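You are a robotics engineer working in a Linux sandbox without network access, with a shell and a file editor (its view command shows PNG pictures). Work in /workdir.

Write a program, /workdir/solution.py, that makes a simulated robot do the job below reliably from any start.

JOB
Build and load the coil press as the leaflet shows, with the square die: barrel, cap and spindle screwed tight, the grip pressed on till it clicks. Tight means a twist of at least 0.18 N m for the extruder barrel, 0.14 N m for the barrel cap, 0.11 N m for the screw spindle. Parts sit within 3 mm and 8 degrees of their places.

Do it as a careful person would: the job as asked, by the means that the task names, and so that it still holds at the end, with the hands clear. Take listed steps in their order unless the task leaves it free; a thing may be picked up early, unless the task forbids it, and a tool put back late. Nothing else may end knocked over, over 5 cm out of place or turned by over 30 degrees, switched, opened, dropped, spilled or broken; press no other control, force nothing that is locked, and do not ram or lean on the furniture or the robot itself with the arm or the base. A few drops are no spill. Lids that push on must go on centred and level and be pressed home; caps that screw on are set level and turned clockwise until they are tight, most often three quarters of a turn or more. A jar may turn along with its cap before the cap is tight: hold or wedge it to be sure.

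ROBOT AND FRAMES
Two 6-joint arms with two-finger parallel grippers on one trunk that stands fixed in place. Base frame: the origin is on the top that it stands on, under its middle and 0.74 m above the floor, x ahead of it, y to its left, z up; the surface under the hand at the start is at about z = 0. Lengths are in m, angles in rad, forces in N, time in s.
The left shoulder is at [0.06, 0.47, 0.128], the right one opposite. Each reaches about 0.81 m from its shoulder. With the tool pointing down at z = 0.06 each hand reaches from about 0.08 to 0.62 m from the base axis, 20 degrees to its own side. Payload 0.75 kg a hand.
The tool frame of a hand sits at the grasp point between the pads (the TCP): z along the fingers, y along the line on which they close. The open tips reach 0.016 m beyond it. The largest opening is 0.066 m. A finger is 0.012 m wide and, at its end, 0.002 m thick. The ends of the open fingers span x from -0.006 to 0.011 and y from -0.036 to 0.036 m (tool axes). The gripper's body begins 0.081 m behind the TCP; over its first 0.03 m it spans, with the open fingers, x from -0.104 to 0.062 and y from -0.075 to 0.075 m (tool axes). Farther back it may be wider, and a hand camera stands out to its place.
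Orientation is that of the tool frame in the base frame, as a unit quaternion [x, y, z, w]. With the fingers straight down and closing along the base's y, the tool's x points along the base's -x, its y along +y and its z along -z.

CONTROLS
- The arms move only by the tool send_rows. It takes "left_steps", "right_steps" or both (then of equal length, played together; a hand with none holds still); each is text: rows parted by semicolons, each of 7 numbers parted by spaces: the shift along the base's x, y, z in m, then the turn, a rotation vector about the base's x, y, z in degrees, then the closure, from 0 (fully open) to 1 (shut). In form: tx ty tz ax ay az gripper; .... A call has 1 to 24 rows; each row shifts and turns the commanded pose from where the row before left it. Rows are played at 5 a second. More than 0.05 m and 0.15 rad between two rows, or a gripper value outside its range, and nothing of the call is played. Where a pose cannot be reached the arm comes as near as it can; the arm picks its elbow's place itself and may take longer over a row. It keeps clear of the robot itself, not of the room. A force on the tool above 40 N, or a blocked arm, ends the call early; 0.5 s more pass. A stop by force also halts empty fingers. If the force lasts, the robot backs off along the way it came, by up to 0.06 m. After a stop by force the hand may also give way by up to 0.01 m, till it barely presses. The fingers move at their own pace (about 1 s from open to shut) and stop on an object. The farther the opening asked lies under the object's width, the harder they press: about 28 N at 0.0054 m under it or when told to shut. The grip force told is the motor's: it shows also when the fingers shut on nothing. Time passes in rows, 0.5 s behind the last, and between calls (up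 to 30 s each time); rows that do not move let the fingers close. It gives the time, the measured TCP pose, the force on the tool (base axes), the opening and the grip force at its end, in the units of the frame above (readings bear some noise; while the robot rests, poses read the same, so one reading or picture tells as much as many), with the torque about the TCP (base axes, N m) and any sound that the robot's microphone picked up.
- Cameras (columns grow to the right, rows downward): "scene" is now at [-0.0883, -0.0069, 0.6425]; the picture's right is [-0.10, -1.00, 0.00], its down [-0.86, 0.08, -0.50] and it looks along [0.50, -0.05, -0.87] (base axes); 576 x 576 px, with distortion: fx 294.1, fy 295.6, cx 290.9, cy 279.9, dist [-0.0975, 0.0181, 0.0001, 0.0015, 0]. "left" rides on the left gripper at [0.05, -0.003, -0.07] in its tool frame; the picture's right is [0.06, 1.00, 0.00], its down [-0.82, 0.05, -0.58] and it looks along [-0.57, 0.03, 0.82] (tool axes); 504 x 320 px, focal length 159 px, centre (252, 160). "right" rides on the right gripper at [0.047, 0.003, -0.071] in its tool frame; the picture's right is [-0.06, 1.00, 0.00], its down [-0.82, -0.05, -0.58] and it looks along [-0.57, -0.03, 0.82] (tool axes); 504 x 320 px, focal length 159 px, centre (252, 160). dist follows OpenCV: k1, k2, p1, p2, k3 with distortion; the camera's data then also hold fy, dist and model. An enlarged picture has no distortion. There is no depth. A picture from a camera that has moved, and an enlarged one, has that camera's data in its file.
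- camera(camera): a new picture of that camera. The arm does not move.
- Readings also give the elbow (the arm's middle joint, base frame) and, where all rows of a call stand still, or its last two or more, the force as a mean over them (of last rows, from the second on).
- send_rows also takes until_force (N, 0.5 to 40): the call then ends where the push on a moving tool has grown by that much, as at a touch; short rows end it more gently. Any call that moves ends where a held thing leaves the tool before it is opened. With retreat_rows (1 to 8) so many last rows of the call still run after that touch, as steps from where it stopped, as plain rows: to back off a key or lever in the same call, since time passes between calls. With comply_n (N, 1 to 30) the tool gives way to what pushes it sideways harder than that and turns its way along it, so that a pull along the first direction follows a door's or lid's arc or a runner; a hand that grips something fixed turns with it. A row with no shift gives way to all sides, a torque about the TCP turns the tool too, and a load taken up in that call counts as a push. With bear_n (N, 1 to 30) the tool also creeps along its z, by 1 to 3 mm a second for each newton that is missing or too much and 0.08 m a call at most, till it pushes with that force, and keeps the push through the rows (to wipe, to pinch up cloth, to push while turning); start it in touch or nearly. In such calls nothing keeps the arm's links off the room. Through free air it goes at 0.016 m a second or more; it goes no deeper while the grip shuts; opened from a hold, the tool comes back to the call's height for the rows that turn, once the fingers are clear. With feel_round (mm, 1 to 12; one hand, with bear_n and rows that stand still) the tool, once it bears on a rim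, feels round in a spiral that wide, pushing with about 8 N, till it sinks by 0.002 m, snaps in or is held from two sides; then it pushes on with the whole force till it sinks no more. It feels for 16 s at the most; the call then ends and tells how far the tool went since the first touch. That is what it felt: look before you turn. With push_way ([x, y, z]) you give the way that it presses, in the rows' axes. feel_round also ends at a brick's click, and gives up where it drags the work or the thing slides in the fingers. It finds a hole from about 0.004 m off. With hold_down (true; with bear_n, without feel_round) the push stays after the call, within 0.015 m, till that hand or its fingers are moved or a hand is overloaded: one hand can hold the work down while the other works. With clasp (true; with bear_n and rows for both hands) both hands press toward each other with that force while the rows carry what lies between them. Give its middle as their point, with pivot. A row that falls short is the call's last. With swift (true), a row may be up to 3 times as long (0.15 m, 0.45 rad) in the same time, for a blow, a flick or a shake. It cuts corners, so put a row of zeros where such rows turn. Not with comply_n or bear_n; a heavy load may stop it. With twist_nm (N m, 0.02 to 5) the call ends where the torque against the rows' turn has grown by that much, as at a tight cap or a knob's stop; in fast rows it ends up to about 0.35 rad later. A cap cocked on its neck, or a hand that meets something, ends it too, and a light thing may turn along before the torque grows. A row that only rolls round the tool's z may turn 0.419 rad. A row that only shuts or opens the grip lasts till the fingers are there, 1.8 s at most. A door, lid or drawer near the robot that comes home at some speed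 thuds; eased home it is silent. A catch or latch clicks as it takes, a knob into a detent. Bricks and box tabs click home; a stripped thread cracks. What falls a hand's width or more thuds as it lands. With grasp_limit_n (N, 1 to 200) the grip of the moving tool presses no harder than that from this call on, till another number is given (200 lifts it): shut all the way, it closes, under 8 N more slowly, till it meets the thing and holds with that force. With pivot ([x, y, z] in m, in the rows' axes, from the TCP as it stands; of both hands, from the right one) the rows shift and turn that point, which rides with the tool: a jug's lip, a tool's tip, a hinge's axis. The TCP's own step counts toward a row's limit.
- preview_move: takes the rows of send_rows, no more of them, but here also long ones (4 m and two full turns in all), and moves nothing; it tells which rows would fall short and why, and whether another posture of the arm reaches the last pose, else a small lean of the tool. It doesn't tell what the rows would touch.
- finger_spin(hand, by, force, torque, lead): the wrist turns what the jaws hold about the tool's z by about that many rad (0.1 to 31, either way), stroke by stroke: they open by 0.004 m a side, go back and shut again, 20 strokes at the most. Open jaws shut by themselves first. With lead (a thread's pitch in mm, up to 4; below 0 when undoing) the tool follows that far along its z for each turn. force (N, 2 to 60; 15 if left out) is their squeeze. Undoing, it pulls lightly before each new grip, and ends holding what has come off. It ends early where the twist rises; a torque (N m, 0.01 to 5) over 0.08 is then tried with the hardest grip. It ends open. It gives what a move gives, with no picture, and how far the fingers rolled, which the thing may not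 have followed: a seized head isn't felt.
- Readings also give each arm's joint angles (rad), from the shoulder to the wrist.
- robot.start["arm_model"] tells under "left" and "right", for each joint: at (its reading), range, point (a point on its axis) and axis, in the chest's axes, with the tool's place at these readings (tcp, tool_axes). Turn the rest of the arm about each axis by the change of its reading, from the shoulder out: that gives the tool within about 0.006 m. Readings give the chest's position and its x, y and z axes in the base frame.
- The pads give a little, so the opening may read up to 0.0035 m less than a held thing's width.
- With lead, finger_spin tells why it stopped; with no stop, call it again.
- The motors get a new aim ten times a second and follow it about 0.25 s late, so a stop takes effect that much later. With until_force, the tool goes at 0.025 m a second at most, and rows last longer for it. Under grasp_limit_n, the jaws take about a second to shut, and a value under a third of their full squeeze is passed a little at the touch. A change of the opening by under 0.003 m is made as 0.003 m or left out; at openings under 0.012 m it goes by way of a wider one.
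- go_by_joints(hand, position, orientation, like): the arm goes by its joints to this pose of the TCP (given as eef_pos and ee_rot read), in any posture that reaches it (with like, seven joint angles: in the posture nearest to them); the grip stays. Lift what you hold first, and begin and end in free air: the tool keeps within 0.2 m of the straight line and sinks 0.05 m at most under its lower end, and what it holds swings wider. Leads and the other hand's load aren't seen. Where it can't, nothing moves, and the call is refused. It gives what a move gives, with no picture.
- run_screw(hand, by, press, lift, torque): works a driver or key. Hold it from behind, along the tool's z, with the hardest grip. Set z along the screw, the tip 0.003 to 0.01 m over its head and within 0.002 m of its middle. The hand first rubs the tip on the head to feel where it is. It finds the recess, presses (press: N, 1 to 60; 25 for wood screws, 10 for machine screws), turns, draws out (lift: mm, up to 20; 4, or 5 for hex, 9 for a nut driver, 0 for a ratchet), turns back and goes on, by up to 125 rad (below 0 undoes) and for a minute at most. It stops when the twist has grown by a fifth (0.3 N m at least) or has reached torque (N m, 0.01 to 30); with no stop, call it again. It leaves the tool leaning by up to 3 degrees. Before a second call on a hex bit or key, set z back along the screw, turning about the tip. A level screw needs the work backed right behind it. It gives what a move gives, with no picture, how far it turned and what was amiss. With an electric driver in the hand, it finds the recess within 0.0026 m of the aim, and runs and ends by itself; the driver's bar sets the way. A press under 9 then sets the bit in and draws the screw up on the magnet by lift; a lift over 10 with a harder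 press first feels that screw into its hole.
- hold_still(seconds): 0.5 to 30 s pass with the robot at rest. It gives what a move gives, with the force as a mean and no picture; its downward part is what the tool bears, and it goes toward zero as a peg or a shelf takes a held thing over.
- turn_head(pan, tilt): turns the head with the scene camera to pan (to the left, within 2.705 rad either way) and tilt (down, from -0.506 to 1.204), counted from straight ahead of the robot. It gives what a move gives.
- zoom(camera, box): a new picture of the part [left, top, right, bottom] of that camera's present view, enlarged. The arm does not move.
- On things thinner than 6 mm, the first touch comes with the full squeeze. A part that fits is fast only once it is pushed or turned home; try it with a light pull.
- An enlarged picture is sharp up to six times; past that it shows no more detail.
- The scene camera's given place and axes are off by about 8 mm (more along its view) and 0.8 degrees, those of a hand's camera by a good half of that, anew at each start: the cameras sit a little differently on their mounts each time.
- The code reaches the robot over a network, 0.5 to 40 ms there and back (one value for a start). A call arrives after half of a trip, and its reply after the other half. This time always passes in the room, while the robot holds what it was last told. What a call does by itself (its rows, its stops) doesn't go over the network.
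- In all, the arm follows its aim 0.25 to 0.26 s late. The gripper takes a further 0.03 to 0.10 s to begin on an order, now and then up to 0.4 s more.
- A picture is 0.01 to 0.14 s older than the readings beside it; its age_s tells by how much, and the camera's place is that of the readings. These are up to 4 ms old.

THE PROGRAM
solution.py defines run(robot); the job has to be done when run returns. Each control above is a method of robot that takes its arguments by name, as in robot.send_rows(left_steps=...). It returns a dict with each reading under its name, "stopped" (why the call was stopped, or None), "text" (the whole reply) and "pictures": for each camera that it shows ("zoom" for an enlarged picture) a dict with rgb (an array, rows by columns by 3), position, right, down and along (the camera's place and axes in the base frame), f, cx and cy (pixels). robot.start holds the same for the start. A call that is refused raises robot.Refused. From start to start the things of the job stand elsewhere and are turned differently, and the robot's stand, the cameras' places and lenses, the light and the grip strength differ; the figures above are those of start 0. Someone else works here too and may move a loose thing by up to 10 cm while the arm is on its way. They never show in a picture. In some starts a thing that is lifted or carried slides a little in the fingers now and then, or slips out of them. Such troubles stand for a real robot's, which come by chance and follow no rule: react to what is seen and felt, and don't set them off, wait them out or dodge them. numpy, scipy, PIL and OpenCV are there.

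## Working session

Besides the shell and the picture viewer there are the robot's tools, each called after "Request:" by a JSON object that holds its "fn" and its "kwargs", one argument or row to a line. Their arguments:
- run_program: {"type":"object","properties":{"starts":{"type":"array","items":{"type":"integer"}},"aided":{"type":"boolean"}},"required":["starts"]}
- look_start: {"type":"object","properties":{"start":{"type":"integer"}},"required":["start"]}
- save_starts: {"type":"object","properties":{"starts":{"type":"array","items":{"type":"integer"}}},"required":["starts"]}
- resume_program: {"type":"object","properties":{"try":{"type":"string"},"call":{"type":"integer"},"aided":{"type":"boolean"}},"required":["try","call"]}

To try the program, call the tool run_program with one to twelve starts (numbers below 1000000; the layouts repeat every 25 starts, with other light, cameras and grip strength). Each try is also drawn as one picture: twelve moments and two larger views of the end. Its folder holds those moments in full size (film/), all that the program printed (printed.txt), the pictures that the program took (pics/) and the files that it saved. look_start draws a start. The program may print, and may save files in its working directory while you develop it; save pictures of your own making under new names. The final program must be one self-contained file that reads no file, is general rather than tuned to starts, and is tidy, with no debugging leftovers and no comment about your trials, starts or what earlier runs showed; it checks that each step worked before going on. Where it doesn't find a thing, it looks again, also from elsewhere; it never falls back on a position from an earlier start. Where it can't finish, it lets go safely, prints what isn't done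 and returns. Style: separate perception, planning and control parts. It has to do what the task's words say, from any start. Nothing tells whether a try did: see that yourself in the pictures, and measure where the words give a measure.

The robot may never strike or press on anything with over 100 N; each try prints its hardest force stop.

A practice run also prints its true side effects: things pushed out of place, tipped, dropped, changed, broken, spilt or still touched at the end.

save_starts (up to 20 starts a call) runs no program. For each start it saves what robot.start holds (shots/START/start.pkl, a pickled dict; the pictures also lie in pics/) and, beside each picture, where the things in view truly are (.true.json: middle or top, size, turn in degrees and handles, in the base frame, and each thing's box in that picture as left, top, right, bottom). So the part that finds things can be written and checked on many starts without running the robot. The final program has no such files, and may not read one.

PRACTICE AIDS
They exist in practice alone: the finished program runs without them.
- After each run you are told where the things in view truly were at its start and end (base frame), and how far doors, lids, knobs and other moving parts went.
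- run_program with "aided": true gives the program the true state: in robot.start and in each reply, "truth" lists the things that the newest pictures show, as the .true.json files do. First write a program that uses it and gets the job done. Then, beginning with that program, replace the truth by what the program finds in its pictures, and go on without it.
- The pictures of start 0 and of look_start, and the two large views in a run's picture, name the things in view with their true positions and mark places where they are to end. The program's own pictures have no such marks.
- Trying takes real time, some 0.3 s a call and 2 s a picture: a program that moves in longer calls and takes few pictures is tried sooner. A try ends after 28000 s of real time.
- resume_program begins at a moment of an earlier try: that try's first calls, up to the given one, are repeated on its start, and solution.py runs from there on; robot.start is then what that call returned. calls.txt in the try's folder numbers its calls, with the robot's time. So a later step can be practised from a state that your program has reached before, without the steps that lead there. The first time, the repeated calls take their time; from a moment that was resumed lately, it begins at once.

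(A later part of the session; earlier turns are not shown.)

Request:
{"fn": "run_program", "kwargs": {
  "starts": [1125,1126,1128,1130,1132,1134,1136,1139,1142,1145,1147,1149]
}}

```text
start 1125: the program ran to its end; ended at 2420 s after 506 calls; force stops 0; side effects: none; picture: runs/079_start1125/film.png
truly, at the start (base frame, m): extruder stand middle [0.53, -0.075, 0.046], turned 90.0 degrees; sealing ring middle [0.49, -0.345, 0.023], turned 90.0 degrees; square die middle [0.58, -0.295, 0.023], turned 90.0 degrees; terracotta clay plug middle [0.366, 0.052, 0.018], turned -136.0 degrees; white clay plug middle [0.351, 0.119, 0.016], turned 93.0 degrees; extruder piston middle [0.573, 0.119, 0.022], turned -99.0 degrees; extruder barrel middle [0.436, -0.255, 0.037], turned -52.0 degrees; barrel cap middle [0.395, -0.042, 0.023], turned 157.0 degrees; screw spindle middle [0.446, 0.288, 0.012], turned 10.0 degrees; black hand grip middle [0.549, 0.269, 0.021], turned 152.0 degrees; coil press leaflet middle [0.207, -0.02, 0.133], turned 91.0 degrees; strap die middle [0.58, -0.225, 0.023], turned 90.0 degrees; coil press ware board middle [0.51, -0.075, 0.02], turned 90.0 degrees; round die middle [0.58, -0.365, 0.023], turned 90.0 degrees; teal t-shirt middle [0.382, 0.415, 0.035], its own corners (two of the hem, then the upper outer ends) [[0.462, 0.409, 0.002], [0.383, 0.389, 0.001], [0.364, 0.513, 0.001], [0.442, 0.341, 0.003]], the middle of its top edge [0.289, 0.467, 0.002], 18% lying open; blue towel middle [0.322, -0.541, 0.019], its own corners [[0.266, -0.623, 0.001], [0.216, -0.476, 0.002], [0.312, -0.466, 0.029], [0.437, -0.581, 0.001]], 25% lying open
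truly, at the end (base frame, m): extruder stand middle [0.53, -0.075, 0.046], turned 90.0 degrees; sealing ring middle [0.531, -0.076, 0.065], turned 70.0 degrees; square die middle [0.529, -0.075, 0.082], turned 93.0 degrees; terracotta clay plug middle [0.366, 0.052, 0.018], turned -136.0 degrees; white clay plug middle [0.351, 0.119, 0.016], turned 93.0 degrees; extruder piston middle [0.573, 0.119, 0.022], turned -99.0 degrees; extruder barrel middle [0.444, -0.078, 0.036], turned -9.0 degrees; barrel cap middle [0.395, -0.042, 0.023], turned 157.0 degrees; screw spindle middle [0.446, 0.288, 0.012], turned 10.0 degrees; black hand grip middle [0.549, 0.27, 0.021], turned 152.0 degrees; blue towel middle [0.322, -0.541, 0.019], its own corners [[0.266, -0.623, 0.001], [0.216, -0.476, 0.002], [0.312, -0.466, 0.029], [0.437, -0.581, 0.001]], 25% lying open; teal t-shirt middle [0.382, 0.415, 0.035], its own corners (two of the hem, then the upper outer ends) [[0.462, 0.409, 0.002], [0.383, 0.389, 0.001], [0.364, 0.513, 0.001], [0.442, 0.341, 0.003]], the middle of its top edge [0.289, 0.467, 0.002], 18% lying open; folded teal t-shirt middle [0.546, 0.668, 0.031], turned 91.0 degrees; folded teal t-shirt middle [0.537, 0.663, 0.01], turned 89.0 degrees; round die middle [0.58, -0.365, 0.023], turned 90.0 degrees
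The sealing ring is in place.
The square die is in place.
Trouble: stopped in row 21 (right hand): the held thing left the tool; the commanded pose is now the measured one.
Trouble: the extruder barrel slipped out of the fingers.
Trouble: no hand could take the extruder barrel as it lay.
Trouble: no hand could take the extruder barrel as it lay.
Trouble: no hand could take the extruder barrel as it lay.
Trouble: no hand could take the extruder barrel as it lay.
Trouble: no hand could take the extruder barrel as it lay.
Trouble: no hand could take the extruder barrel as it lay.
Trouble: no hand could take the extruder barrel as it lay.
Trouble: no hand could take the extruder barrel as it lay.
Trouble: no hand could take the extruder barrel as it lay.
Trouble: no hand could take the extruder barrel as it lay.
Trouble: no hand could take the extruder barrel as it lay.
Trouble: the extruder barrel is not where it was seen.
Trouble: the extruder barrel is not where it was seen.
Trouble: the extruder barrel is not where it was seen.
Stopped: the extruder barrel could not be built in. Not built in: extruder barrel, terracotta clay plug, white clay plug, extruder piston, barrel cap, screw spindle, black hand grip.

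start 1126: the program ran to its end; ended at 2045 s after 905 calls; force stops 0; side effects: none; picture: runs/079_start1126/film.png
truly, at the start (base frame, m): extruder stand middle [0.53, -0.075, 0.046], turned 90.0 degrees; sealing ring middle [0.49, -0.345, 0.023], turned 90.0 degrees; square die middle [0.58, -0.295, 0.023], turned 90.0 degrees; terracotta clay plug middle [0.393, -0.024, 0.024], turned 55.0 degrees; white clay plug middle [0.508, 0.122, 0.024], turned -124.0 degrees; extruder piston middle [0.399, 0.106, 0.022], turned 153.0 degrees; extruder barrel middle [0.399, -0.265, 0.036], turned -172.0 degrees; barrel cap middle [0.667, 0.171, 0.011], turned 81.0 degrees; screw spindle middle [0.618, 0.256, 0.021], turned 129.0 degrees; black hand grip middle [0.49, 0.22, 0.022], turned -23.0 degrees; coil press leaflet middle [0.213, -0.087, 0.133], turned 90.0 degrees; teal t-shirt middle [0.382, 0.415, 0.035], its own corners (two of the hem, then the upper outer ends) [[0.462, 0.409, 0.002], [0.383, 0.389, 0.001], [0.364, 0.513, 0.001], [0.442, 0.341, 0.003]], the middle of its top edge [0.289, 0.467, 0.002], 18% lying open; folded teal t-shirt middle [0.546, 0.668, 0.031], turned 91.0 degrees; coil press ware board middle [0.51, -0.075, 0.02], turned 90.0 degrees; folded teal t-shirt middle [0.537, 0.663, 0.01], turned 89.0 degrees; strap die middle [0.58, -0.225, 0.023], turned 90.0 degrees
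truly, at the end (base frame, m): extruder stand middle [0.53, -0.075, 0.046], turned 90.0 degrees; sealing ring middle [0.53, -0.075, 0.064], turned 68.0 degrees; white clay plug middle [0.529, -0.075, 0.122], turned -178.0 degrees; extruder piston middle [0.53, -0.075, 0.144], turned 115.0 degrees; extruder barrel middle [0.53, -0.075, 0.114], turned 62.0 degrees; barrel cap middle [0.53, -0.075, 0.161], turned 176.0 degrees; screw spindle middle [0.53, -0.075, 0.193], turned -153.0 degrees; black hand grip middle [0.53, -0.075, 0.227], turned -126.0 degrees; blue towel middle [0.322, -0.541, 0.019], its own corners [[0.266, -0.623, 0.001], [0.216, -0.476, 0.002], [0.312, -0.466, 0.029], [0.437, -0.581, 0.001]], 25% lying open; teal t-shirt middle [0.382, 0.415, 0.035], its own corners (two of the hem, then the upper outer ends) [[0.462, 0.409, 0.002], [0.383, 0.389, 0.001], [0.364, 0.513, 0.001], [0.442, 0.341, 0.003]], the middle of its top edge [0.289, 0.467, 0.002], 18% lying open; folded teal t-shirt middle [0.546, 0.668, 0.031], turned 91.0 degrees; folded teal t-shirt middle [0.537, 0.663, 0.01], turned 89.0 degrees; round die middle [0.58, -0.365, 0.023], turned 90.0 degrees
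Trouble: stopped in row 12 (right hand): the held thing left the tool; the commanded pose is now the measured one.
Trouble: the sealing ring slipped out of the fingers.
The sealing ring is in place.
The square die stayed on the rim.
Trouble: the square die sat awry in the fingers.
Trouble: stopped in row 18 (right hand): the held thing left the tool; the commanded pose is now the measured one.
Trouble: the square die slipped out of the fingers.
Trouble: the square die sat awry in the fingers.
The square die is in place.
The extruder barrel is down and turns no more under a twist of 0.23 N m.
The extruder barrel is in place.
The terracotta clay plug is in place.
The white clay plug is in place.
The extruder piston is in place.
Trouble: the barrel cap slipped out of the fingers.
The barrel cap is down and turns no more under a twist of 0.18 N m.
The barrel cap is in place.
The screw spindle is down and turns no more under a twist of 0.14 N m.
The screw spindle is in place.
The black hand grip is in place.
The coil press is built and loaded.

start 1128: the program ran to its end; ended at 1844 s after 806 calls; force stops 0; side effects: none; picture: runs/079_start1128/film.png
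truly, at the start (base frame, m): extruder stand middle [0.531, -0.074, 0.046], turned 88.0 degrees; sealing ring middle [0.482, -0.342, 0.023], turned 88.0 degrees; square die middle [0.574, -0.295, 0.023], turned 88.0 degrees; terracotta clay plug middle [0.598, 0.073, 0.024], turned -154.0 degrees; white clay plug middle [0.43, 0.003, 0.024], turned 11.0 degrees; extruder piston middle [0.424, 0.062, 0.022], turned 95.0 degrees; extruder barrel middle [0.374, -0.285, 0.033], turned 148.0 degrees; barrel cap middle [0.499, 0.068, 0.023], turned 78.0 degrees; screw spindle middle [0.59, 0.272, 0.017], turned 106.0 degrees; black hand grip middle [0.529, 0.195, 0.022], turned -36.0 degrees; coil press leaflet middle [0.231, -0.064, 0.133], turned 88.0 degrees; strap die middle [0.576, -0.225, 0.023], turned 88.0 degrees; round die middle [0.571, -0.365, 0.023], turned 88.0 degrees; coil press ware board middle [0.511, -0.073, 0.02], turned 88.0 degrees; blue towel middle [0.322, -0.541, 0.019], its own corners [[0.266, -0.623, 0.001], [0.216, -0.476, 0.002], [0.312, -0.466, 0.029], [0.437, -0.581, 0.001]], 25% lying open; teal t-shirt middle [0.382, 0.415, 0.035], its own corners (two of the hem, then the upper outer ends) [[0.462, 0.409, 0.002], [0.383, 0.389, 0.001], [0.364, 0.513, 0.001], [0.442, 0.341, 0.003]], the middle of its top edge [0.289, 0.467, 0.002], 18% lying open
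truly, at the end (base frame, m): extruder stand middle [0.53, -0.074, 0.046], turned 88.0 degrees; sealing ring middle [0.53, -0.075, 0.064], turned 85.0 degrees; terracotta clay plug middle [0.53, -0.074, 0.098], turned 96.0 degrees; white clay plug middle [0.531, -0.074, 0.122], turned -32.0 degrees; extruder piston middle [0.53, -0.074, 0.144], turned 31.0 degrees; extruder barrel middle [0.53, -0.074, 0.114], turned -104.0 degrees; barrel cap middle [0.53, -0.074, 0.161], turned -123.0 degrees; screw spindle middle [0.53, -0.074, 0.193], turned 128.0 degrees; black hand grip middle [0.53, -0.074, 0.227], turned -101.0 degrees; blue towel middle [0.322, -0.541, 0.019], its own corners [[0.266, -0.623, 0.001], [0.216, -0.476, 0.002], [0.312, -0.466, 0.029], [0.437, -0.581, 0.001]], 25% lying open; teal t-shirt middle [0.382, 0.415, 0.035], its own corners (two of the hem, then the upper outer ends) [[0.462, 0.409, 0.002], [0.383, 0.389, 0.001], [0.364, 0.513, 0.001], [0.442, 0.341, 0.003]], the middle of its top edge [0.289, 0.467, 0.002], 18% lying open; folded teal t-shirt middle [0.546, 0.668, 0.031], turned 91.0 degrees; folded teal t-shirt middle [0.537, 0.663, 0.01], turned 89.0 degrees; round die middle [0.571, -0.365, 0.023], turned 88.0 degrees
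The sealing ring stayed on the rim.
The sealing ring is in place.
The square die is in place.
Trouble: the extruder barrel is not where it was seen.
The extruder barrel is down and turns no more under a twist of 0.23 N m.
The extruder barrel is in place.
The terracotta clay plug is in place.
The white clay plug is in place.
The extruder piston is in place.
The barrel cap is down and turns no more under a twist of 0.18 N m.
The barrel cap is in place.
The screw spindle stayed on the rim.
The screw spindle is down and turns no more under a twist of 0.14 N m.
The screw spindle is in place.
The black hand grip is in place.
The coil press is built and loaded.

start 1130: the program ran to its end; ended at 1718 s after 765 calls; force stops 1, the hardest at 40 N; side effects: none; picture: runs/079_start1130/film.png
truly, at the start (base frame, m): extruder stand middle [0.535, -0.034, 0.046], turned -88.0 degrees; sealing ring middle [0.49, -0.345, 0.023], turned 90.0 degrees; square die middle [0.58, -0.295, 0.023], turned 90.0 degrees; terracotta clay plug middle [0.477, 0.115, 0.024], turned -91.0 degrees; white clay plug middle [0.418, 0.052, 0.024], turned -167.0 degrees; extruder piston middle [0.577, 0.155, 0.022], turned 178.0 degrees; extruder barrel middle [0.395, -0.325, 0.036], turned 139.0 degrees; barrel cap middle [0.651, 0.135, 0.02], turned 180.0 degrees; screw spindle middle [0.356, 0.158, 0.012], turned -133.0 degrees; black hand grip middle [0.385, 0.237, 0.022], turned 5.0 degrees; coil press leaflet middle [0.23, -0.075, 0.133], turned 90.0 degrees; coil press ware board middle [0.51, -0.075, 0.02], turned 90.0 degrees; strap die middle [0.58, -0.225, 0.023], turned 90.0 degrees; teal t-shirt middle [0.382, 0.415, 0.035], its own corners (two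 of the hem, then the upper outer ends) [[0.462, 0.409, 0.002], [0.383, 0.389, 0.001], [0.364, 0.513, 0.001], [0.442, 0.341, 0.003]], the middle of its top edge [0.289, 0.467, 0.002], 18% lying open; round die middle [0.58, -0.365, 0.023], turned 90.0 degrees; blue towel middle [0.322, -0.541, 0.019], its own corners [[0.266, -0.623, 0.001], [0.216, -0.476, 0.002], [0.312, -0.466, 0.029], [0.437, -0.581, 0.001]], 25% lying open
truly, at the end (base frame, m): extruder stand middle [0.534, -0.035, 0.046], turned -88.0 degrees; sealing ring middle [0.534, -0.034, 0.064], turned -4.0 degrees; terracotta clay plug middle [0.534, -0.035, 0.098], turned -36.0 degrees; white clay plug middle [0.534, -0.034, 0.122], turned -105.0 degrees; extruder piston middle [0.534, -0.034, 0.144], turned -149.0 degrees; extruder barrel middle [0.534, -0.035, 0.114], turned 74.0 degrees; barrel cap middle [0.534, -0.035, 0.161], turned -26.0 degrees; screw spindle middle [0.534, -0.035, 0.193], turned -164.0 degrees; black hand grip middle [0.534, -0.035, 0.227], turned -25.0 degrees; blue towel middle [0.322, -0.541, 0.019], its own corners [[0.266, -0.623, 0.001], [0.216, -0.476, 0.002], [0.312, -0.466, 0.029], [0.437, -0.581, 0.001]], 25% lying open; teal t-shirt middle [0.382, 0.415, 0.035], its own corners (two of the hem, then the upper outer ends) [[0.462, 0.409, 0.002], [0.383, 0.389, 0.001], [0.364, 0.513, 0.001], [0.442, 0.341, 0.003]], the middle of its top edge [0.289, 0.467, 0.002], 18% lying open; folded teal t-shirt middle [0.546, 0.668, 0.031], turned 91.0 degrees; folded teal t-shirt middle [0.537, 0.663, 0.01], turned 89.0 degrees; round die middle [0.579, -0.366, 0.023], turned 90.0 degrees
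The sealing ring is in place.
The square die is in place.
The extruder barrel is down and turns no more under a twist of 0.23 N m.
The extruder barrel is in place.
The terracotta clay plug is in place.
The white clay plug is in place.
The extruder piston is in place.
The barrel cap is down and turns no more under a twist of 0.18 N m.
The barrel cap is in place.
The screw spindle is down and turns no more under a twist of 0.14 N m.
The screw spindle is in place.
The black hand grip is in place.
The coil press is built and loaded.

start 1132: the program ran to its end; ended at 1728 s after 777 calls; force stops 0; side effects: none; picture: runs/079_start1132/film.png
truly, at the start (base frame, m): extruder stand middle [0.53, -0.075, 0.046], turned 90.0 degrees; sealing ring middle [0.49, -0.345, 0.023], turned 90.0 degrees; square die middle [0.58, -0.295, 0.023], turned 90.0 degrees; terracotta clay plug middle [0.556, 0.078, 0.024], turned -17.0 degrees; white clay plug middle [0.356, 0.141, 0.016], turned 88.0 degrees; extruder piston middle [0.626, 0.072, 0.022], turned 125.0 degrees; extruder barrel middle [0.409, -0.317, 0.037], turned -41.0 degrees; barrel cap middle [0.385, -0.129, 0.023], turned -101.0 degrees; screw spindle middle [0.488, 0.232, 0.024], turned -70.0 degrees; black hand grip middle [0.423, 0.272, 0.02], turned -89.0 degrees; coil press leaflet middle [0.207, -0.082, 0.133], turned 90.0 degrees; coil press ware board middle [0.51, -0.075, 0.02], turned 90.0 degrees; strap die middle [0.58, -0.225, 0.023], turned 90.0 degrees; teal t-shirt middle [0.382, 0.415, 0.035], its own corners (two of the hem, then the upper outer ends) [[0.462, 0.409, 0.002], [0.383, 0.389, 0.001], [0.364, 0.513, 0.001], [0.442, 0.341, 0.003]], the middle of its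 top edge [0.289, 0.467, 0.002], 18% lying open; round die middle [0.58, -0.365, 0.023], turned 90.0 degrees; blue towel middle [0.322, -0.541, 0.019], its own corners [[0.266, -0.623, 0.001], [0.216, -0.476, 0.002], [0.312, -0.466, 0.029], [0.437, -0.581, 0.001]], 25% lying open
truly, at the end (base frame, m): extruder stand middle [0.528, -0.076, 0.046], turned 91.0 degrees; sealing ring middle [0.528, -0.076, 0.064], turned 87.0 degrees; terracotta clay plug middle [0.527, -0.076, 0.098], turned -88.0 degrees; white clay plug middle [0.528, -0.075, 0.122], turned -64.0 degrees; extruder piston middle [0.528, -0.075, 0.144], turned 83.0 degrees; extruder barrel middle [0.528, -0.076, 0.114], turned 54.0 degrees; barrel cap middle [0.528, -0.076, 0.161], turned 12.0 degrees; screw spindle middle [0.528, -0.076, 0.193], turned 154.0 degrees; black hand grip middle [0.528, -0.076, 0.227], turned 88.0 degrees; blue towel middle [0.322, -0.541, 0.019], its own corners [[0.266, -0.623, 0.001], [0.216, -0.476, 0.002], [0.312, -0.466, 0.029], [0.437, -0.581, 0.001]], 25% lying open; teal t-shirt middle [0.382, 0.415, 0.035], its own corners (two of the hem, then the upper outer ends) [[0.462, 0.409, 0.002], [0.383, 0.389, 0.001], [0.364, 0.513, 0.001], [0.442, 0.341, 0.003]], the middle of its top edge [0.289, 0.467, 0.002], 18% lying open; folded teal t-shirt middle [0.546, 0.668, 0.031], turned 91.0 degrees; folded teal t-shirt middle [0.537, 0.663, 0.01], turned 89.0 degrees; round die middle [0.58, -0.366, 0.023], turned 90.0 degrees
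The sealing ring stayed on the rim.
The sealing ring is in place.
The square die is in place.
The extruder barrel is down and turns no more under a twist of 0.23 N m.
The extruder barrel is in place.
The terracotta clay plug is in place.
The white clay plug is in place.
The extruder piston is in place.
The barrel cap is down and turns no more under a twist of 0.18 N m.
The barrel cap is in place.
The screw spindle is down and turns no more under a twist of 0.14 N m.
The screw spindle is in place.
The black hand grip is in place.
The coil press is built and loaded.

start 1134: the program ran to its end; ended at 1830 s after 796 calls; force stops 0; side effects: none; picture: runs/079_start1134/film.png
truly, at the start (base frame, m): extruder stand middle [0.53, -0.075, 0.046], turned 90.0 degrees; sealing ring middle [0.49, -0.345, 0.023], turned 90.0 degrees; square die middle [0.58, -0.295, 0.023], turned 90.0 degrees; terracotta clay plug middle [0.366, 0.079, 0.018], turned -86.0 degrees; white clay plug middle [0.353, -0.031, 0.016], turned -88.0 degrees; extruder piston middle [0.529, 0.118, 0.022], turned 167.0 degrees; extruder barrel middle [0.406, -0.397, 0.036], turned -83.0 degrees; barrel cap middle [0.669, 0.166, 0.011], turned 14.0 degrees; screw spindle middle [0.481, 0.269, 0.017], turned 105.0 degrees; black hand grip middle [0.591, 0.23, 0.022], turned 100.0 degrees; folded teal t-shirt middle [0.545, 0.668, 0.031], turned 91.0 degrees; folded teal t-shirt middle [0.537, 0.663, 0.01], turned 89.0 degrees; coil press leaflet middle [0.223, -0.061, 0.133], turned 89.0 degrees; teal t-shirt middle [0.382, 0.415, 0.035], its own corners (two of the hem, then the upper outer ends) [[0.462, 0.409, 0.002], [0.383, 0.389, 0.001], [0.364, 0.513, 0.001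], [0.442, 0.342, 0.003]], the middle of its top edge [0.289, 0.467, 0.002], 18% lying open; strap die middle [0.58, -0.225, 0.023], turned 90.0 degrees; round die middle [0.58, -0.365, 0.023], turned 90.0 degrees
truly, at the end (base frame, m): extruder stand middle [0.534, -0.076, 0.046], turned 93.0 degrees; extruder barrel middle [0.534, -0.076, 0.114], turned 33.0 degrees; barrel cap middle [0.534, -0.076, 0.161], turned 120.0 degrees; screw spindle middle [0.534, -0.076, 0.193], turned -121.0 degrees; black hand grip middle [0.534, -0.076, 0.227], turned 10.0 degrees; blue towel middle [0.323, -0.541, 0.019], its own corners [[0.266, -0.623, 0.001], [0.216, -0.476, 0.002], [0.312, -0.466, 0.029], [0.437, -0.581, 0.001]], 25% lying open; teal t-shirt middle [0.382, 0.415, 0.035], its own corners (two of the hem, then the upper outer ends) [[0.462, 0.409, 0.002], [0.383, 0.389, 0.001], [0.364, 0.513, 0.001], [0.442, 0.342, 0.003]], the middle of its top edge [0.289, 0.467, 0.002], 18% lying open; folded teal t-shirt middle [0.545, 0.668, 0.031], turned 91.0 degrees; folded teal t-shirt middle [0.537, 0.663, 0.01], turned 89.0 degrees; round die middle [0.58, -0.365, 0.023], turned 90.0 degrees
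The sealing ring is in place.
The square die is in place.
The extruder barrel is down and turns no more under a twist of 0.23 N m.
The extruder barrel is in place.
The terracotta clay plug is in place.
The white clay plug is in place.
Trouble: the extruder piston does not lie as it was seen.
The extruder piston is in place.
Trouble: no hand could take the barrel cap as it lay.
The barrel cap is down and turns no more under a twist of 0.18 N m.
The barrel cap is in place.
The screw spindle is down and turns no more under a twist of 0.14 N m.
The screw spindle is in place.
The black hand grip stayed on the rim.
The black hand grip is in place.
The coil press is built and loaded.

start 1136: the program ran to its end; ended at 2178 s after 889 calls; force stops 0; side effects: none; picture: runs/079_start1136/film.png
truly, at the start (base frame, m): extruder stand middle [0.53, -0.087, 0.046], turned -75.0 degrees; sealing ring middle [0.49, -0.345, 0.023], turned 90.0 degrees; square die middle [0.58, -0.295, 0.023], turned 90.0 degrees; terracotta clay plug middle [0.382, -0.143, 0.024], turned -175.0 degrees; white clay plug middle [0.398, -0.04, 0.024], turned 90.0 degrees; extruder piston middle [0.467, 0.14, 0.022], turned 71.0 degrees; extruder barrel middle [0.415, -0.238, 0.037], turned 154.0 degrees; barrel cap middle [0.637, 0.146, 0.023], turned -128.0 degrees; screw spindle middle [0.519, 0.258, 0.021], turned 53.0 degrees; black hand grip middle [0.578, 0.281, 0.018], turned -175.0 degrees; coil press leaflet middle [0.241, -0.05, 0.133], turned 92.0 degrees; folded teal t-shirt middle [0.546, 0.668, 0.031], turned 91.0 degrees; folded teal t-shirt middle [0.537, 0.663, 0.01], turned 89.0 degrees; teal t-shirt middle [0.382, 0.415, 0.035], its own corners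 (two of the hem, then the upper outer ends) [[0.462, 0.409, 0.002], [0.383, 0.389, 0.001], [0.364, 0.513, 0.001], [0.442, 0.341, 0.003]], the middle of its top edge [0.289, 0.467, 0.002], 18% lying open; coil press ware board middle [0.51, -0.075, 0.02], turned 90.0 degrees; strap die middle [0.58, -0.225, 0.023], turned 90.0 degrees
truly, at the end (base frame, m): extruder stand middle [0.528, -0.089, 0.046], turned -76.0 degrees; sealing ring middle [0.528, -0.089, 0.064], turned 83.0 degrees; extruder barrel middle [0.528, -0.089, 0.114], turned 86.0 degrees; barrel cap middle [0.528, -0.089, 0.162], turned -25.0 degrees; screw spindle middle [0.528, -0.089, 0.193], turned -149.0 degrees; black hand grip middle [0.528, -0.089, 0.227], turned -65.0 degrees; blue towel middle [0.322, -0.541, 0.019], its own corners [[0.266, -0.623, 0.001], [0.216, -0.476, 0.002], [0.312, -0.466, 0.029], [0.437, -0.581, 0.001]], 25% lying open; teal t-shirt middle [0.382, 0.415, 0.035], its own corners (two of the hem, then the upper outer ends) [[0.462, 0.409, 0.002], [0.383, 0.389, 0.001], [0.364, 0.513, 0.001], [0.442, 0.341, 0.003]], the middle of its top edge [0.289, 0.467, 0.002], 18% lying open; folded teal t-shirt middle [0.546, 0.668, 0.031], turned 91.0 degrees; folded teal t-shirt middle [0.537, 0.663, 0.01], turned 89.0 degrees; round die middle [0.58, -0.365, 0.023], turned 90.0 degrees
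The sealing ring is in place.
The square die is in place.
Trouble: the extruder barrel is not where it was seen.
Trouble: the fingers did not get down to the extruder barrel.
Trouble: the fingers did not get down to the extruder barrel.
Trouble: the fingers did not get down to the extruder barrel.
Trouble: the fingers did not get down to the extruder barrel.
The extruder barrel is down and turns no more under a twist of 0.23 N m.
The extruder barrel is in place.
Trouble: the terracotta clay plug slipped out of the fingers.
The terracotta clay plug is in place.
The white clay plug is in place.
The extruder piston is in place.
The barrel cap is down and turns no more under a twist of 0.18 N m.
The barrel cap is in place.
The screw spindle is down and turns no more under a twist of 0.14 N m.
The screw spindle is in place.
Trouble: the black hand grip is not where it was seen.
Trouble: the black hand grip slipped out of the fingers.
The black hand grip is in place.
The coil press is built and loaded.

start 1139: the program ran to its end; ended at 1719 s after 795 calls; force stops 0; side effects: none; picture: runs/079_start1139/film.png
truly, at the start (base frame, m): extruder stand middle [0.548, -0.069, 0.046], turned 91.0 degrees; sealing ring middle [0.511, -0.34, 0.023], turned 91.0 degrees; square die middle [0.6, -0.289, 0.023], turned 91.0 degrees; terracotta clay plug middle [0.432, -0.081, 0.024], turned 103.0 degrees; white clay plug middle [0.608, 0.137, 0.024], turned 83.0 degrees; extruder piston middle [0.385, 0.133, 0.016], turned 15.0 degrees; extruder barrel middle [0.41, -0.244, 0.032], turned 65.0 degrees; barrel cap middle [0.682, 0.097, 0.011], turned -104.0 degrees; screw spindle middle [0.449, 0.255, 0.024], turned -93.0 degrees; black hand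 grip middle [0.542, 0.208, 0.022], turned 130.0 degrees; coil press leaflet middle [0.217, -0.03, 0.133], turned 96.0 degrees; coil press ware board middle [0.528, -0.069, 0.02], turned 91.0 degrees; strap die middle [0.6, -0.219, 0.023], turned 91.0 degrees; teal t-shirt middle [0.382, 0.415, 0.035], its own corners (two of the hem, then the upper outer ends) [[0.462, 0.409, 0.002], [0.383, 0.389, 0.001], [0.364, 0.513, 0.001], [0.442, 0.341, 0.003]], the middle of its top edge [0.289, 0.467, 0.002], 18% lying open; round die middle [0.601, -0.359, 0.023], turned 91.0 degrees; blue towel middle [0.322, -0.541, 0.019], its own corners [[0.266, -0.623, 0.001], [0.216, -0.476, 0.002], [0.312, -0.466, 0.029], [0.437, -0.581, 0.001]], 25% lying open
truly, at the end (base frame, m): extruder stand middle [0.538, -0.06, 0.046], turned 84.0 degrees; sealing ring middle [0.538, -0.06, 0.064], turned -118.0 degrees; square die middle [0.538, -0.061, 0.081], turned 83.0 degrees; terracotta clay plug middle [0.538, -0.061, 0.098], turned 19.0 degrees; white clay plug middle [0.538, -0.061, 0.122], turned 21.0 degrees; extruder piston middle [0.538, -0.061, 0.144], turned 86.0 degrees; extruder barrel middle [0.538, -0.06, 0.114], turned 21.0 degrees; barrel cap middle [0.538, -0.06, 0.161], turned -7.0 degrees; screw spindle middle [0.538, -0.06, 0.193], turned 156.0 degrees; black hand grip middle [0.538, -0.06, 0.227], turned 81.0 degrees; blue towel middle [0.322, -0.541, 0.019], its own corners [[0.266, -0.623, 0.001], [0.216, -0.476, 0.002], [0.312, -0.466, 0.029], [0.437, -0.581, 0.001]], 25% lying open; teal t-shirt middle [0.382, 0.415, 0.035], its own corners (two of the hem, then the upper outer ends) [[0.462, 0.409, 0.002], [0.383, 0.389, 0.001], [0.364, 0.513, 0.001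], [0.442, 0.341, 0.003]], the middle of its top edge [0.289, 0.467, 0.002], 18% lying open; folded teal t-shirt middle [0.546, 0.668, 0.031], turned 91.0 degrees; folded teal t-shirt middle [0.537, 0.663, 0.01], turned 89.0 degrees
The sealing ring is in place.
The square die is in place.
The extruder barrel is down and turns no more under a twist of 0.23 N m.
The extruder barrel is in place.
The terracotta clay plug is in place.
The white clay plug is in place.
The extruder piston is in place.
The barrel cap is down and turns no more under a twist of 0.18 N m.
The barrel cap is in place.
The screw spindle is down and turns no more under a twist of 0.14 N m.
The screw spindle is in place.
The black hand grip stayed on the rim.
The black hand grip stayed on the rim.
The black hand grip is in place.
The coil press is built and loaded.

start 1142: the program ran to its end; ended at 1759 s after 747 calls; force stops 0; side effects: none; picture: runs/079_start1142/film.png
truly, at the start (base frame, m): extruder stand middle [0.458, -0.138, 0.046], turned 168.0 degrees; sealing ring middle [0.49, -0.345, 0.023], turned 90.0 degrees; square die middle [0.58, -0.295, 0.023], turned 90.0 degrees; terracotta clay plug middle [0.413, 0.012, 0.024], turned 33.0 degrees; white clay plug middle [0.405, 0.127, 0.024], turned -30.0 degrees; extruder piston middle [0.664, 0.041, 0.01], turned 132.0 degrees; extruder barrel middle [0.388, -0.332, 0.032], turned 78.0 degrees; barrel cap middle [0.474, 0.154, 0.023], turned 17.0 degrees; screw spindle middle [0.475, 0.235, 0.024], turned -27.0 degrees; black hand grip middle [0.622, 0.198, 0.022], turned -170.0 degrees; coil press leaflet middle [0.245, -0.033, 0.133], turned 89.0 degrees; round die middle [0.58, -0.365, 0.023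], turned 90.0 degrees; strap die middle [0.58, -0.225, 0.023], turned 90.0 degrees; blue towel middle [0.322, -0.541, 0.019], its own corners [[0.266, -0.623, 0.001], [0.216, -0.476, 0.002], [0.312, -0.466, 0.029], [0.437, -0.581, 0.001]], 25% lying open; coil press ware board middle [0.51, -0.075, 0.02], turned 90.0 degrees; teal t-shirt middle [0.382, 0.415, 0.035], its own corners (two of the hem, then the upper outer ends) [[0.462, 0.409, 0.002], [0.383, 0.389, 0.001], [0.364, 0.513, 0.001], [0.442, 0.341, 0.003]], the middle of its top edge [0.289, 0.467, 0.002], 18% lying open
truly, at the end (base frame, m): extruder stand middle [0.457, -0.138, 0.046], turned 168.0 degrees; sealing ring middle [0.456, -0.138, 0.064], turned 143.0 degrees; terracotta clay plug middle [0.457, -0.138, 0.098], turned 10.0 degrees; white clay plug middle [0.458, -0.138, 0.122], turned -64.0 degrees; extruder piston middle [0.458, -0.138, 0.144], turned 22.0 degrees; extruder barrel middle [0.457, -0.138, 0.114], turned -4.0 degrees; barrel cap middle [0.457, -0.138, 0.161], turned -161.0 degrees; screw spindle middle [0.457, -0.138, 0.193], turned 164.0 degrees; black hand grip middle [0.457, -0.138, 0.227], turned 80.0 degrees; blue towel middle [0.322, -0.541, 0.019], its own corners [[0.266, -0.623, 0.001], [0.216, -0.476, 0.002], [0.312, -0.466, 0.029], [0.437, -0.581, 0.001]], 25% lying open; teal t-shirt middle [0.382, 0.415, 0.035], its own corners (two of the hem, then the upper outer ends) [[0.462, 0.409, 0.002], [0.383, 0.389, 0.001], [0.364, 0.513, 0.001], [0.442, 0.341, 0.003]], the middle of its top edge [0.289, 0.467, 0.002], 18% lying open; folded teal t-shirt middle [0.546, 0.668, 0.031], turned 91.0 degrees; folded teal t-shirt middle [0.537, 0.663, 0.01], turned 89.0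 degrees; round die middle [0.58, -0.365, 0.023], turned 90.0 degrees
The sealing ring is in place.
The square die is in place.
The extruder barrel is down and turns no more under a twist of 0.23 N m.
The extruder barrel is in place.
The terracotta clay plug is in place.
The white clay plug is in place.
The extruder piston is in place.
The barrel cap is down and turns no more under a twist of 0.18 N m.
The barrel cap is in place.
The screw spindle is down and turns no more under a twist of 0.14 N m.
The screw spindle is in place.
The black hand grip is in place.
The coil press is built and loaded.

start 1145: the program ran to its end; ended at 1576 s after 711 calls; force stops 0; side effects: none; picture: runs/079_start1145/film.png
truly, at the start (base frame, m): extruder stand middle [0.53, -0.075, 0.046], turned 90.0 degrees; sealing ring middle [0.49, -0.345, 0.023], turned 90.0 degrees; square die middle [0.58, -0.295, 0.023], turned 90.0 degrees; terracotta clay plug middle [0.559, 0.051, 0.024], turned -113.0 degrees; white clay plug middle [0.402, 0.13, 0.024], turned -138.0 degrees; extruder piston middle [0.397, 0.034, 0.022], turned -43.0 degrees; extruder barrel middle [0.439, -0.275, 0.037], turned 178.0 degrees; barrel cap middle [0.681, 0.115, 0.011], turned -163.0 degrees; screw spindle middle [0.516, 0.287, 0.012], turned 53.0 degrees; black hand grip middle [0.586, 0.262, 0.022], turned 142.0 degrees; folded teal t-shirt middle [0.546, 0.668, 0.031], turned 91.0 degrees; folded teal t-shirt middle [0.537, 0.663, 0.01], turned 89.0 degrees; blue towel middle [0.322, -0.541, 0.019], its own corners [[0.266, -0.623, 0.001], [0.216, -0.476, 0.002], [0.312, -0.466, 0.029], [0.437, -0.581, 0.001]], 25% lying open; teal t-shirt middle [0.382, 0.415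, 0.035], its own corners (two of the hem, then the upper outer ends) [[0.462, 0.409, 0.002], [0.383, 0.389, 0.001], [0.364, 0.513, 0.001], [0.442, 0.341, 0.003]], the middle of its top edge [0.289, 0.467, 0.002], 18% lying open
truly, at the end (base frame, m): extruder stand middle [0.527, -0.076, 0.046], turned 90.0 degrees; sealing ring middle [0.527, -0.077, 0.064], turned 68.0 degrees; extruder barrel middle [0.527, -0.076, 0.114], turned 110.0 degrees; barrel cap middle [0.527, -0.076, 0.161], turned -64.0 degrees; screw spindle middle [0.527, -0.076, 0.193], turned -123.0 degrees; black hand grip middle [0.527, -0.076, 0.227], turned 69.0 degrees; blue towel middle [0.322, -0.541, 0.019], its own corners [[0.266, -0.623, 0.001], [0.216, -0.476, 0.002], [0.312, -0.466, 0.029], [0.437, -0.581, 0.001]], 25% lying open; teal t-shirt middle [0.382, 0.415, 0.035], its own corners (two of the hem, then the upper outer ends) [[0.462, 0.409, 0.002], [0.383, 0.389, 0.001], [0.364, 0.513, 0.001], [0.442, 0.341, 0.003]], the middle of its top edge [0.289, 0.467, 0.002], 18% lying open; folded teal t-shirt middle [0.546, 0.668, 0.031], turned 91.0 degrees; folded teal t-shirt middle [0.537, 0.663, 0.01], turned 89.0 degrees; round die middle [0.579, -0.366, 0.023], turned 90.0 degrees
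The sealing ring is in place.
The square die is in place.
The extruder barrel is down and turns no more under a twist of 0.23 N m.
The extruder barrel is in place.
The terracotta clay plug is in place.
The white clay plug is in place.
The extruder piston is in place.
The barrel cap is down and turns no more under a twist of 0.18 N m.
The barrel cap is in place.
The screw spindle is down and turns no more under a twist of 0.14 N m.
The screw spindle is in place.
The black hand grip is in place.
The coil press is built and loaded.

start 1147: the program ran to its end; ended at 1936 s after 866 calls; force stops 0; side effects: none; picture: runs/079_start1147/film.png
truly, at the start (base frame, m): extruder stand middle [0.53, -0.075, 0.046], turned 90.0 degrees; sealing ring middle [0.49, -0.345, 0.023], turned 90.0 degrees; square die middle [0.58, -0.295, 0.023], turned 90.0 degrees; terracotta clay plug middle [0.429, -0.044, 0.024], turned 34.0 degrees; white clay plug middle [0.357, 0.149, 0.016], turned 91.0 degrees; extruder piston middle [0.602, 0.169, 0.022], turned -12.0 degrees; extruder barrel middle [0.393, -0.267, 0.033], turned 81.0 degrees; barrel cap middle [0.43, 0.054, 0.023], turned -115.0 degrees; screw spindle middle [0.474, 0.324, 0.012], turned -71.0 degrees; black hand grip middle [0.669, 0.201, 0.01], turned -178.0 degrees; coil press leaflet middle [0.225, -0.063, 0.133], turned 91.0 degrees; coil press ware board middle [0.51, -0.075, 0.02], turned 90.0 degrees; strap die middle [0.58, -0.225, 0.023], turned 90.0 degrees; teal t-shirt middle [0.382, 0.415, 0.035], its own corners (two of the hem, then the upper outer ends) [[0.462, 0.409, 0.002], [0.383, 0.389, 0.001], [0.364, 0.513, 0.001], [0.442, 0.341, 0.003]], the middle of its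 top edge [0.289, 0.467, 0.002], 18% lying open; round die middle [0.58, -0.365, 0.023], turned 90.0 degrees; blue towel middle [0.322, -0.541, 0.019], its own corners [[0.266, -0.623, 0.001], [0.216, -0.476, 0.002], [0.312, -0.466, 0.029], [0.437, -0.581, 0.001]], 25% lying open
truly, at the end (base frame, m): extruder stand middle [0.528, -0.073, 0.046], turned 90.0 degrees; sealing ring middle [0.529, -0.073, 0.064], turned 86.0 degrees; terracotta clay plug middle [0.528, -0.072, 0.098], turned -5.0 degrees; white clay plug middle [0.527, -0.073, 0.122], turned 112.0 degrees; extruder piston middle [0.528, -0.073, 0.144], turned -109.0 degrees; extruder barrel middle [0.528, -0.073, 0.114], turned 29.0 degrees; barrel cap middle [0.528, -0.073, 0.161], turned 46.0 degrees; screw spindle middle [0.528, -0.073, 0.193], turned -102.0 degrees; black hand grip middle [0.528, -0.073, 0.227], turned 78.0 degrees; blue towel middle [0.322, -0.541, 0.019], its own corners [[0.266, -0.623, 0.001], [0.216, -0.476, 0.002], [0.312, -0.466, 0.029], [0.437, -0.581, 0.001]], 25% lying open; teal t-shirt middle [0.382, 0.415, 0.035], its own corners (two of the hem, then the upper outer ends) [[0.462, 0.409, 0.002], [0.383, 0.389, 0.001], [0.364, 0.513, 0.001], [0.442, 0.341, 0.003]], the middle of its top edge [0.289, 0.467, 0.002], 18% lying open; folded teal t-shirt middle [0.546, 0.668, 0.031], turned 91.0 degrees; folded teal t-shirt middle [0.537, 0.663, 0.01], turned 89.0 degrees; round die middle [0.579, -0.366, 0.023], turned 90.0 degrees
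The sealing ring stayed on the rim.
The sealing ring is in place.
The square die stayed on the rim.
The square die stayed on the rim.
Trouble: the square die slipped out of the fingers.
The square die is not in its seat.
The square die is in place.
The extruder barrel is down and turns no more under a twist of 0.23 N m.
The extruder barrel is in place.
The terracotta clay plug is in place.
Trouble: the white clay plug slipped out of the fingers.
The white clay plug is in place.
The extruder piston is in place.
The barrel cap is down and turns no more under a twist of 0.18 N m.
The barrel cap is in place.
The screw spindle is down and turns no more under a twist of 0.14 N m.
The screw spindle is in place.
Trouble: stopped in row 3 (left hand): the held thing left the tool; the commanded pose is now the measured one.
Trouble: the black hand grip slipped out of the fingers.
The black hand grip is in place.
The coil press is built and loaded.

start 1149: the program ran to its end; ended at 1728 s after 742 calls; force stops 1, the hardest at 48 N; side effects: none; picture: runs/079_start1149/film.png
truly, at the start (base frame, m): extruder stand middle [0.53, -0.075, 0.046], turned 90.0 degrees; sealing ring middle [0.49, -0.345, 0.023], turned 90.0 degrees; square die middle [0.58, -0.295, 0.023], turned 90.0 degrees; terracotta clay plug middle [0.394, -0.023, 0.024], turned 3.0 degrees; white clay plug middle [0.665, 0.101, 0.016], turned 88.0 degrees; extruder piston middle [0.653, 0.158, 0.016], turned -167.0 degrees; extruder barrel middle [0.373, -0.282, 0.032], turned -168.0 degrees; barrel cap middle [0.411, 0.054, 0.023], turned 67.0 degrees; screw spindle middle [0.408, 0.182, 0.024], turned 19.0 degrees; black hand grip middle [0.563, 0.222, 0.022], turned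 -84.0 degrees; folded teal t-shirt middle [0.546, 0.668, 0.031], turned 91.0 degrees; folded teal t-shirt middle [0.537, 0.663, 0.01], turned 89.0 degrees; coil press leaflet middle [0.214, 0.012, 0.133], turned 85.0 degrees; strap die middle [0.58, -0.225, 0.023], turned 90.0 degrees; coil press ware board middle [0.51, -0.075, 0.02], turned 90.0 degrees; teal t-shirt middle [0.382, 0.415, 0.035], its own corners (two of the hem, then the upper outer ends) [[0.462, 0.409, 0.002], [0.383, 0.389, 0.001], [0.364, 0.513, 0.001], [0.442, 0.341, 0.003]], the middle of its top edge [0.289, 0.467, 0.002], 18% lying open
truly, at the end (base frame, m): extruder stand middle [0.528, -0.075, 0.046], turned 90.0 degrees; sealing ring middle [0.529, -0.076, 0.064], turned 87.0 degrees; white clay plug middle [0.529, -0.076, 0.122], turned -106.0 degrees; extruder piston middle [0.528, -0.075, 0.144], turned 124.0 degrees; extruder barrel middle [0.528, -0.075, 0.114], turned 43.0 degrees; barrel cap middle [0.528, -0.075, 0.162], turned -128.0 degrees; screw spindle middle [0.528, -0.075, 0.193], turned 144.0 degrees; black hand grip middle [0.528, -0.075, 0.227], turned -147.0 degrees; blue towel middle [0.322, -0.541, 0.019], its own corners [[0.266, -0.623, 0.001], [0.216, -0.476, 0.002], [0.312, -0.466, 0.029], [0.437, -0.581, 0.001]], 25% lying open; teal t-shirt middle [0.382, 0.415, 0.035], its own corners (two of the hem, then the upper outer ends) [[0.462, 0.409, 0.002], [0.383, 0.389, 0.001], [0.364, 0.513, 0.001], [0.442, 0.341, 0.003]], the middle of its top edge [0.289, 0.467, 0.002], 18% lying open; folded teal t-shirt middle [0.546, 0.668, 0.031], turned 91.0 degrees; folded teal t-shirt middle [0.537, 0.663, 0.01], turned 89.0 degrees; round die middle [0.579, -0.366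, 0.023], turned 90.0 degrees
The sealing ring is in place.
The square die is in place.
The extruder barrel is down and turns no more under a twist of 0.23 N m.
The extruder barrel is in place.
The terracotta clay plug is in place.
The white clay plug is in place.
The extruder piston is in place.
The barrel cap is down and turns no more under a twist of 0.18 N m.
The barrel cap is in place.
Trouble: the fingers did not get down to the screw spindle.
The screw spindle is down and turns no more under a twist of 0.14 N m.
The screw spindle is in place.
The black hand grip is in place.
The coil press is built and loaded.
```

```bash
cd /workdir; cmp solution.py runs/sol_080.py && echo same; ls runs/079_start1125 runs/079_start1125/film; ls runs/079_start1125/pics | tail -5; grep -i -c click runs/079_start11*/calls.txt; head -5 runs/079_start1134/calls.txt
```

```text
same
runs/079_start1125:
calls.txt
film
film.png
pics
printed.txt
solution.py

runs/079_start1125/film:
00_0s.png
01_79s.png
02_146s.png
03_208s.png
04_291s.png
05_492s.png
06_740s.png
07_1186s.png
08_1411s.png
09_1682s.png
10_2112s.png
11_2420s.png
561_zoom.png
562_zoom.json
562_zoom.png
563_zoom.json
563_zoom.png
runs/079_start1125/calls.txt:0
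runs/079_start1126/calls.txt:0
runs/079_start1128/calls.txt:0
runs/079_start1130/calls.txt:0
runs/079_start1132/calls.txt:0
runs/079_start1134/calls.txt:0
runs/079_start1136/calls.txt:0
runs/079_start1139/calls.txt:0
runs/079_start1142/calls.txt:0
runs/079_start1145/calls.txt:0
runs/079_start1147/calls.txt:0
runs/079_start1149/calls.txt:0
1 1.9 s turn_head
2 1.9 s camera
3 4.9 s send_rows
4 10.2 s send_rows
5 12.8 s send_rows
```

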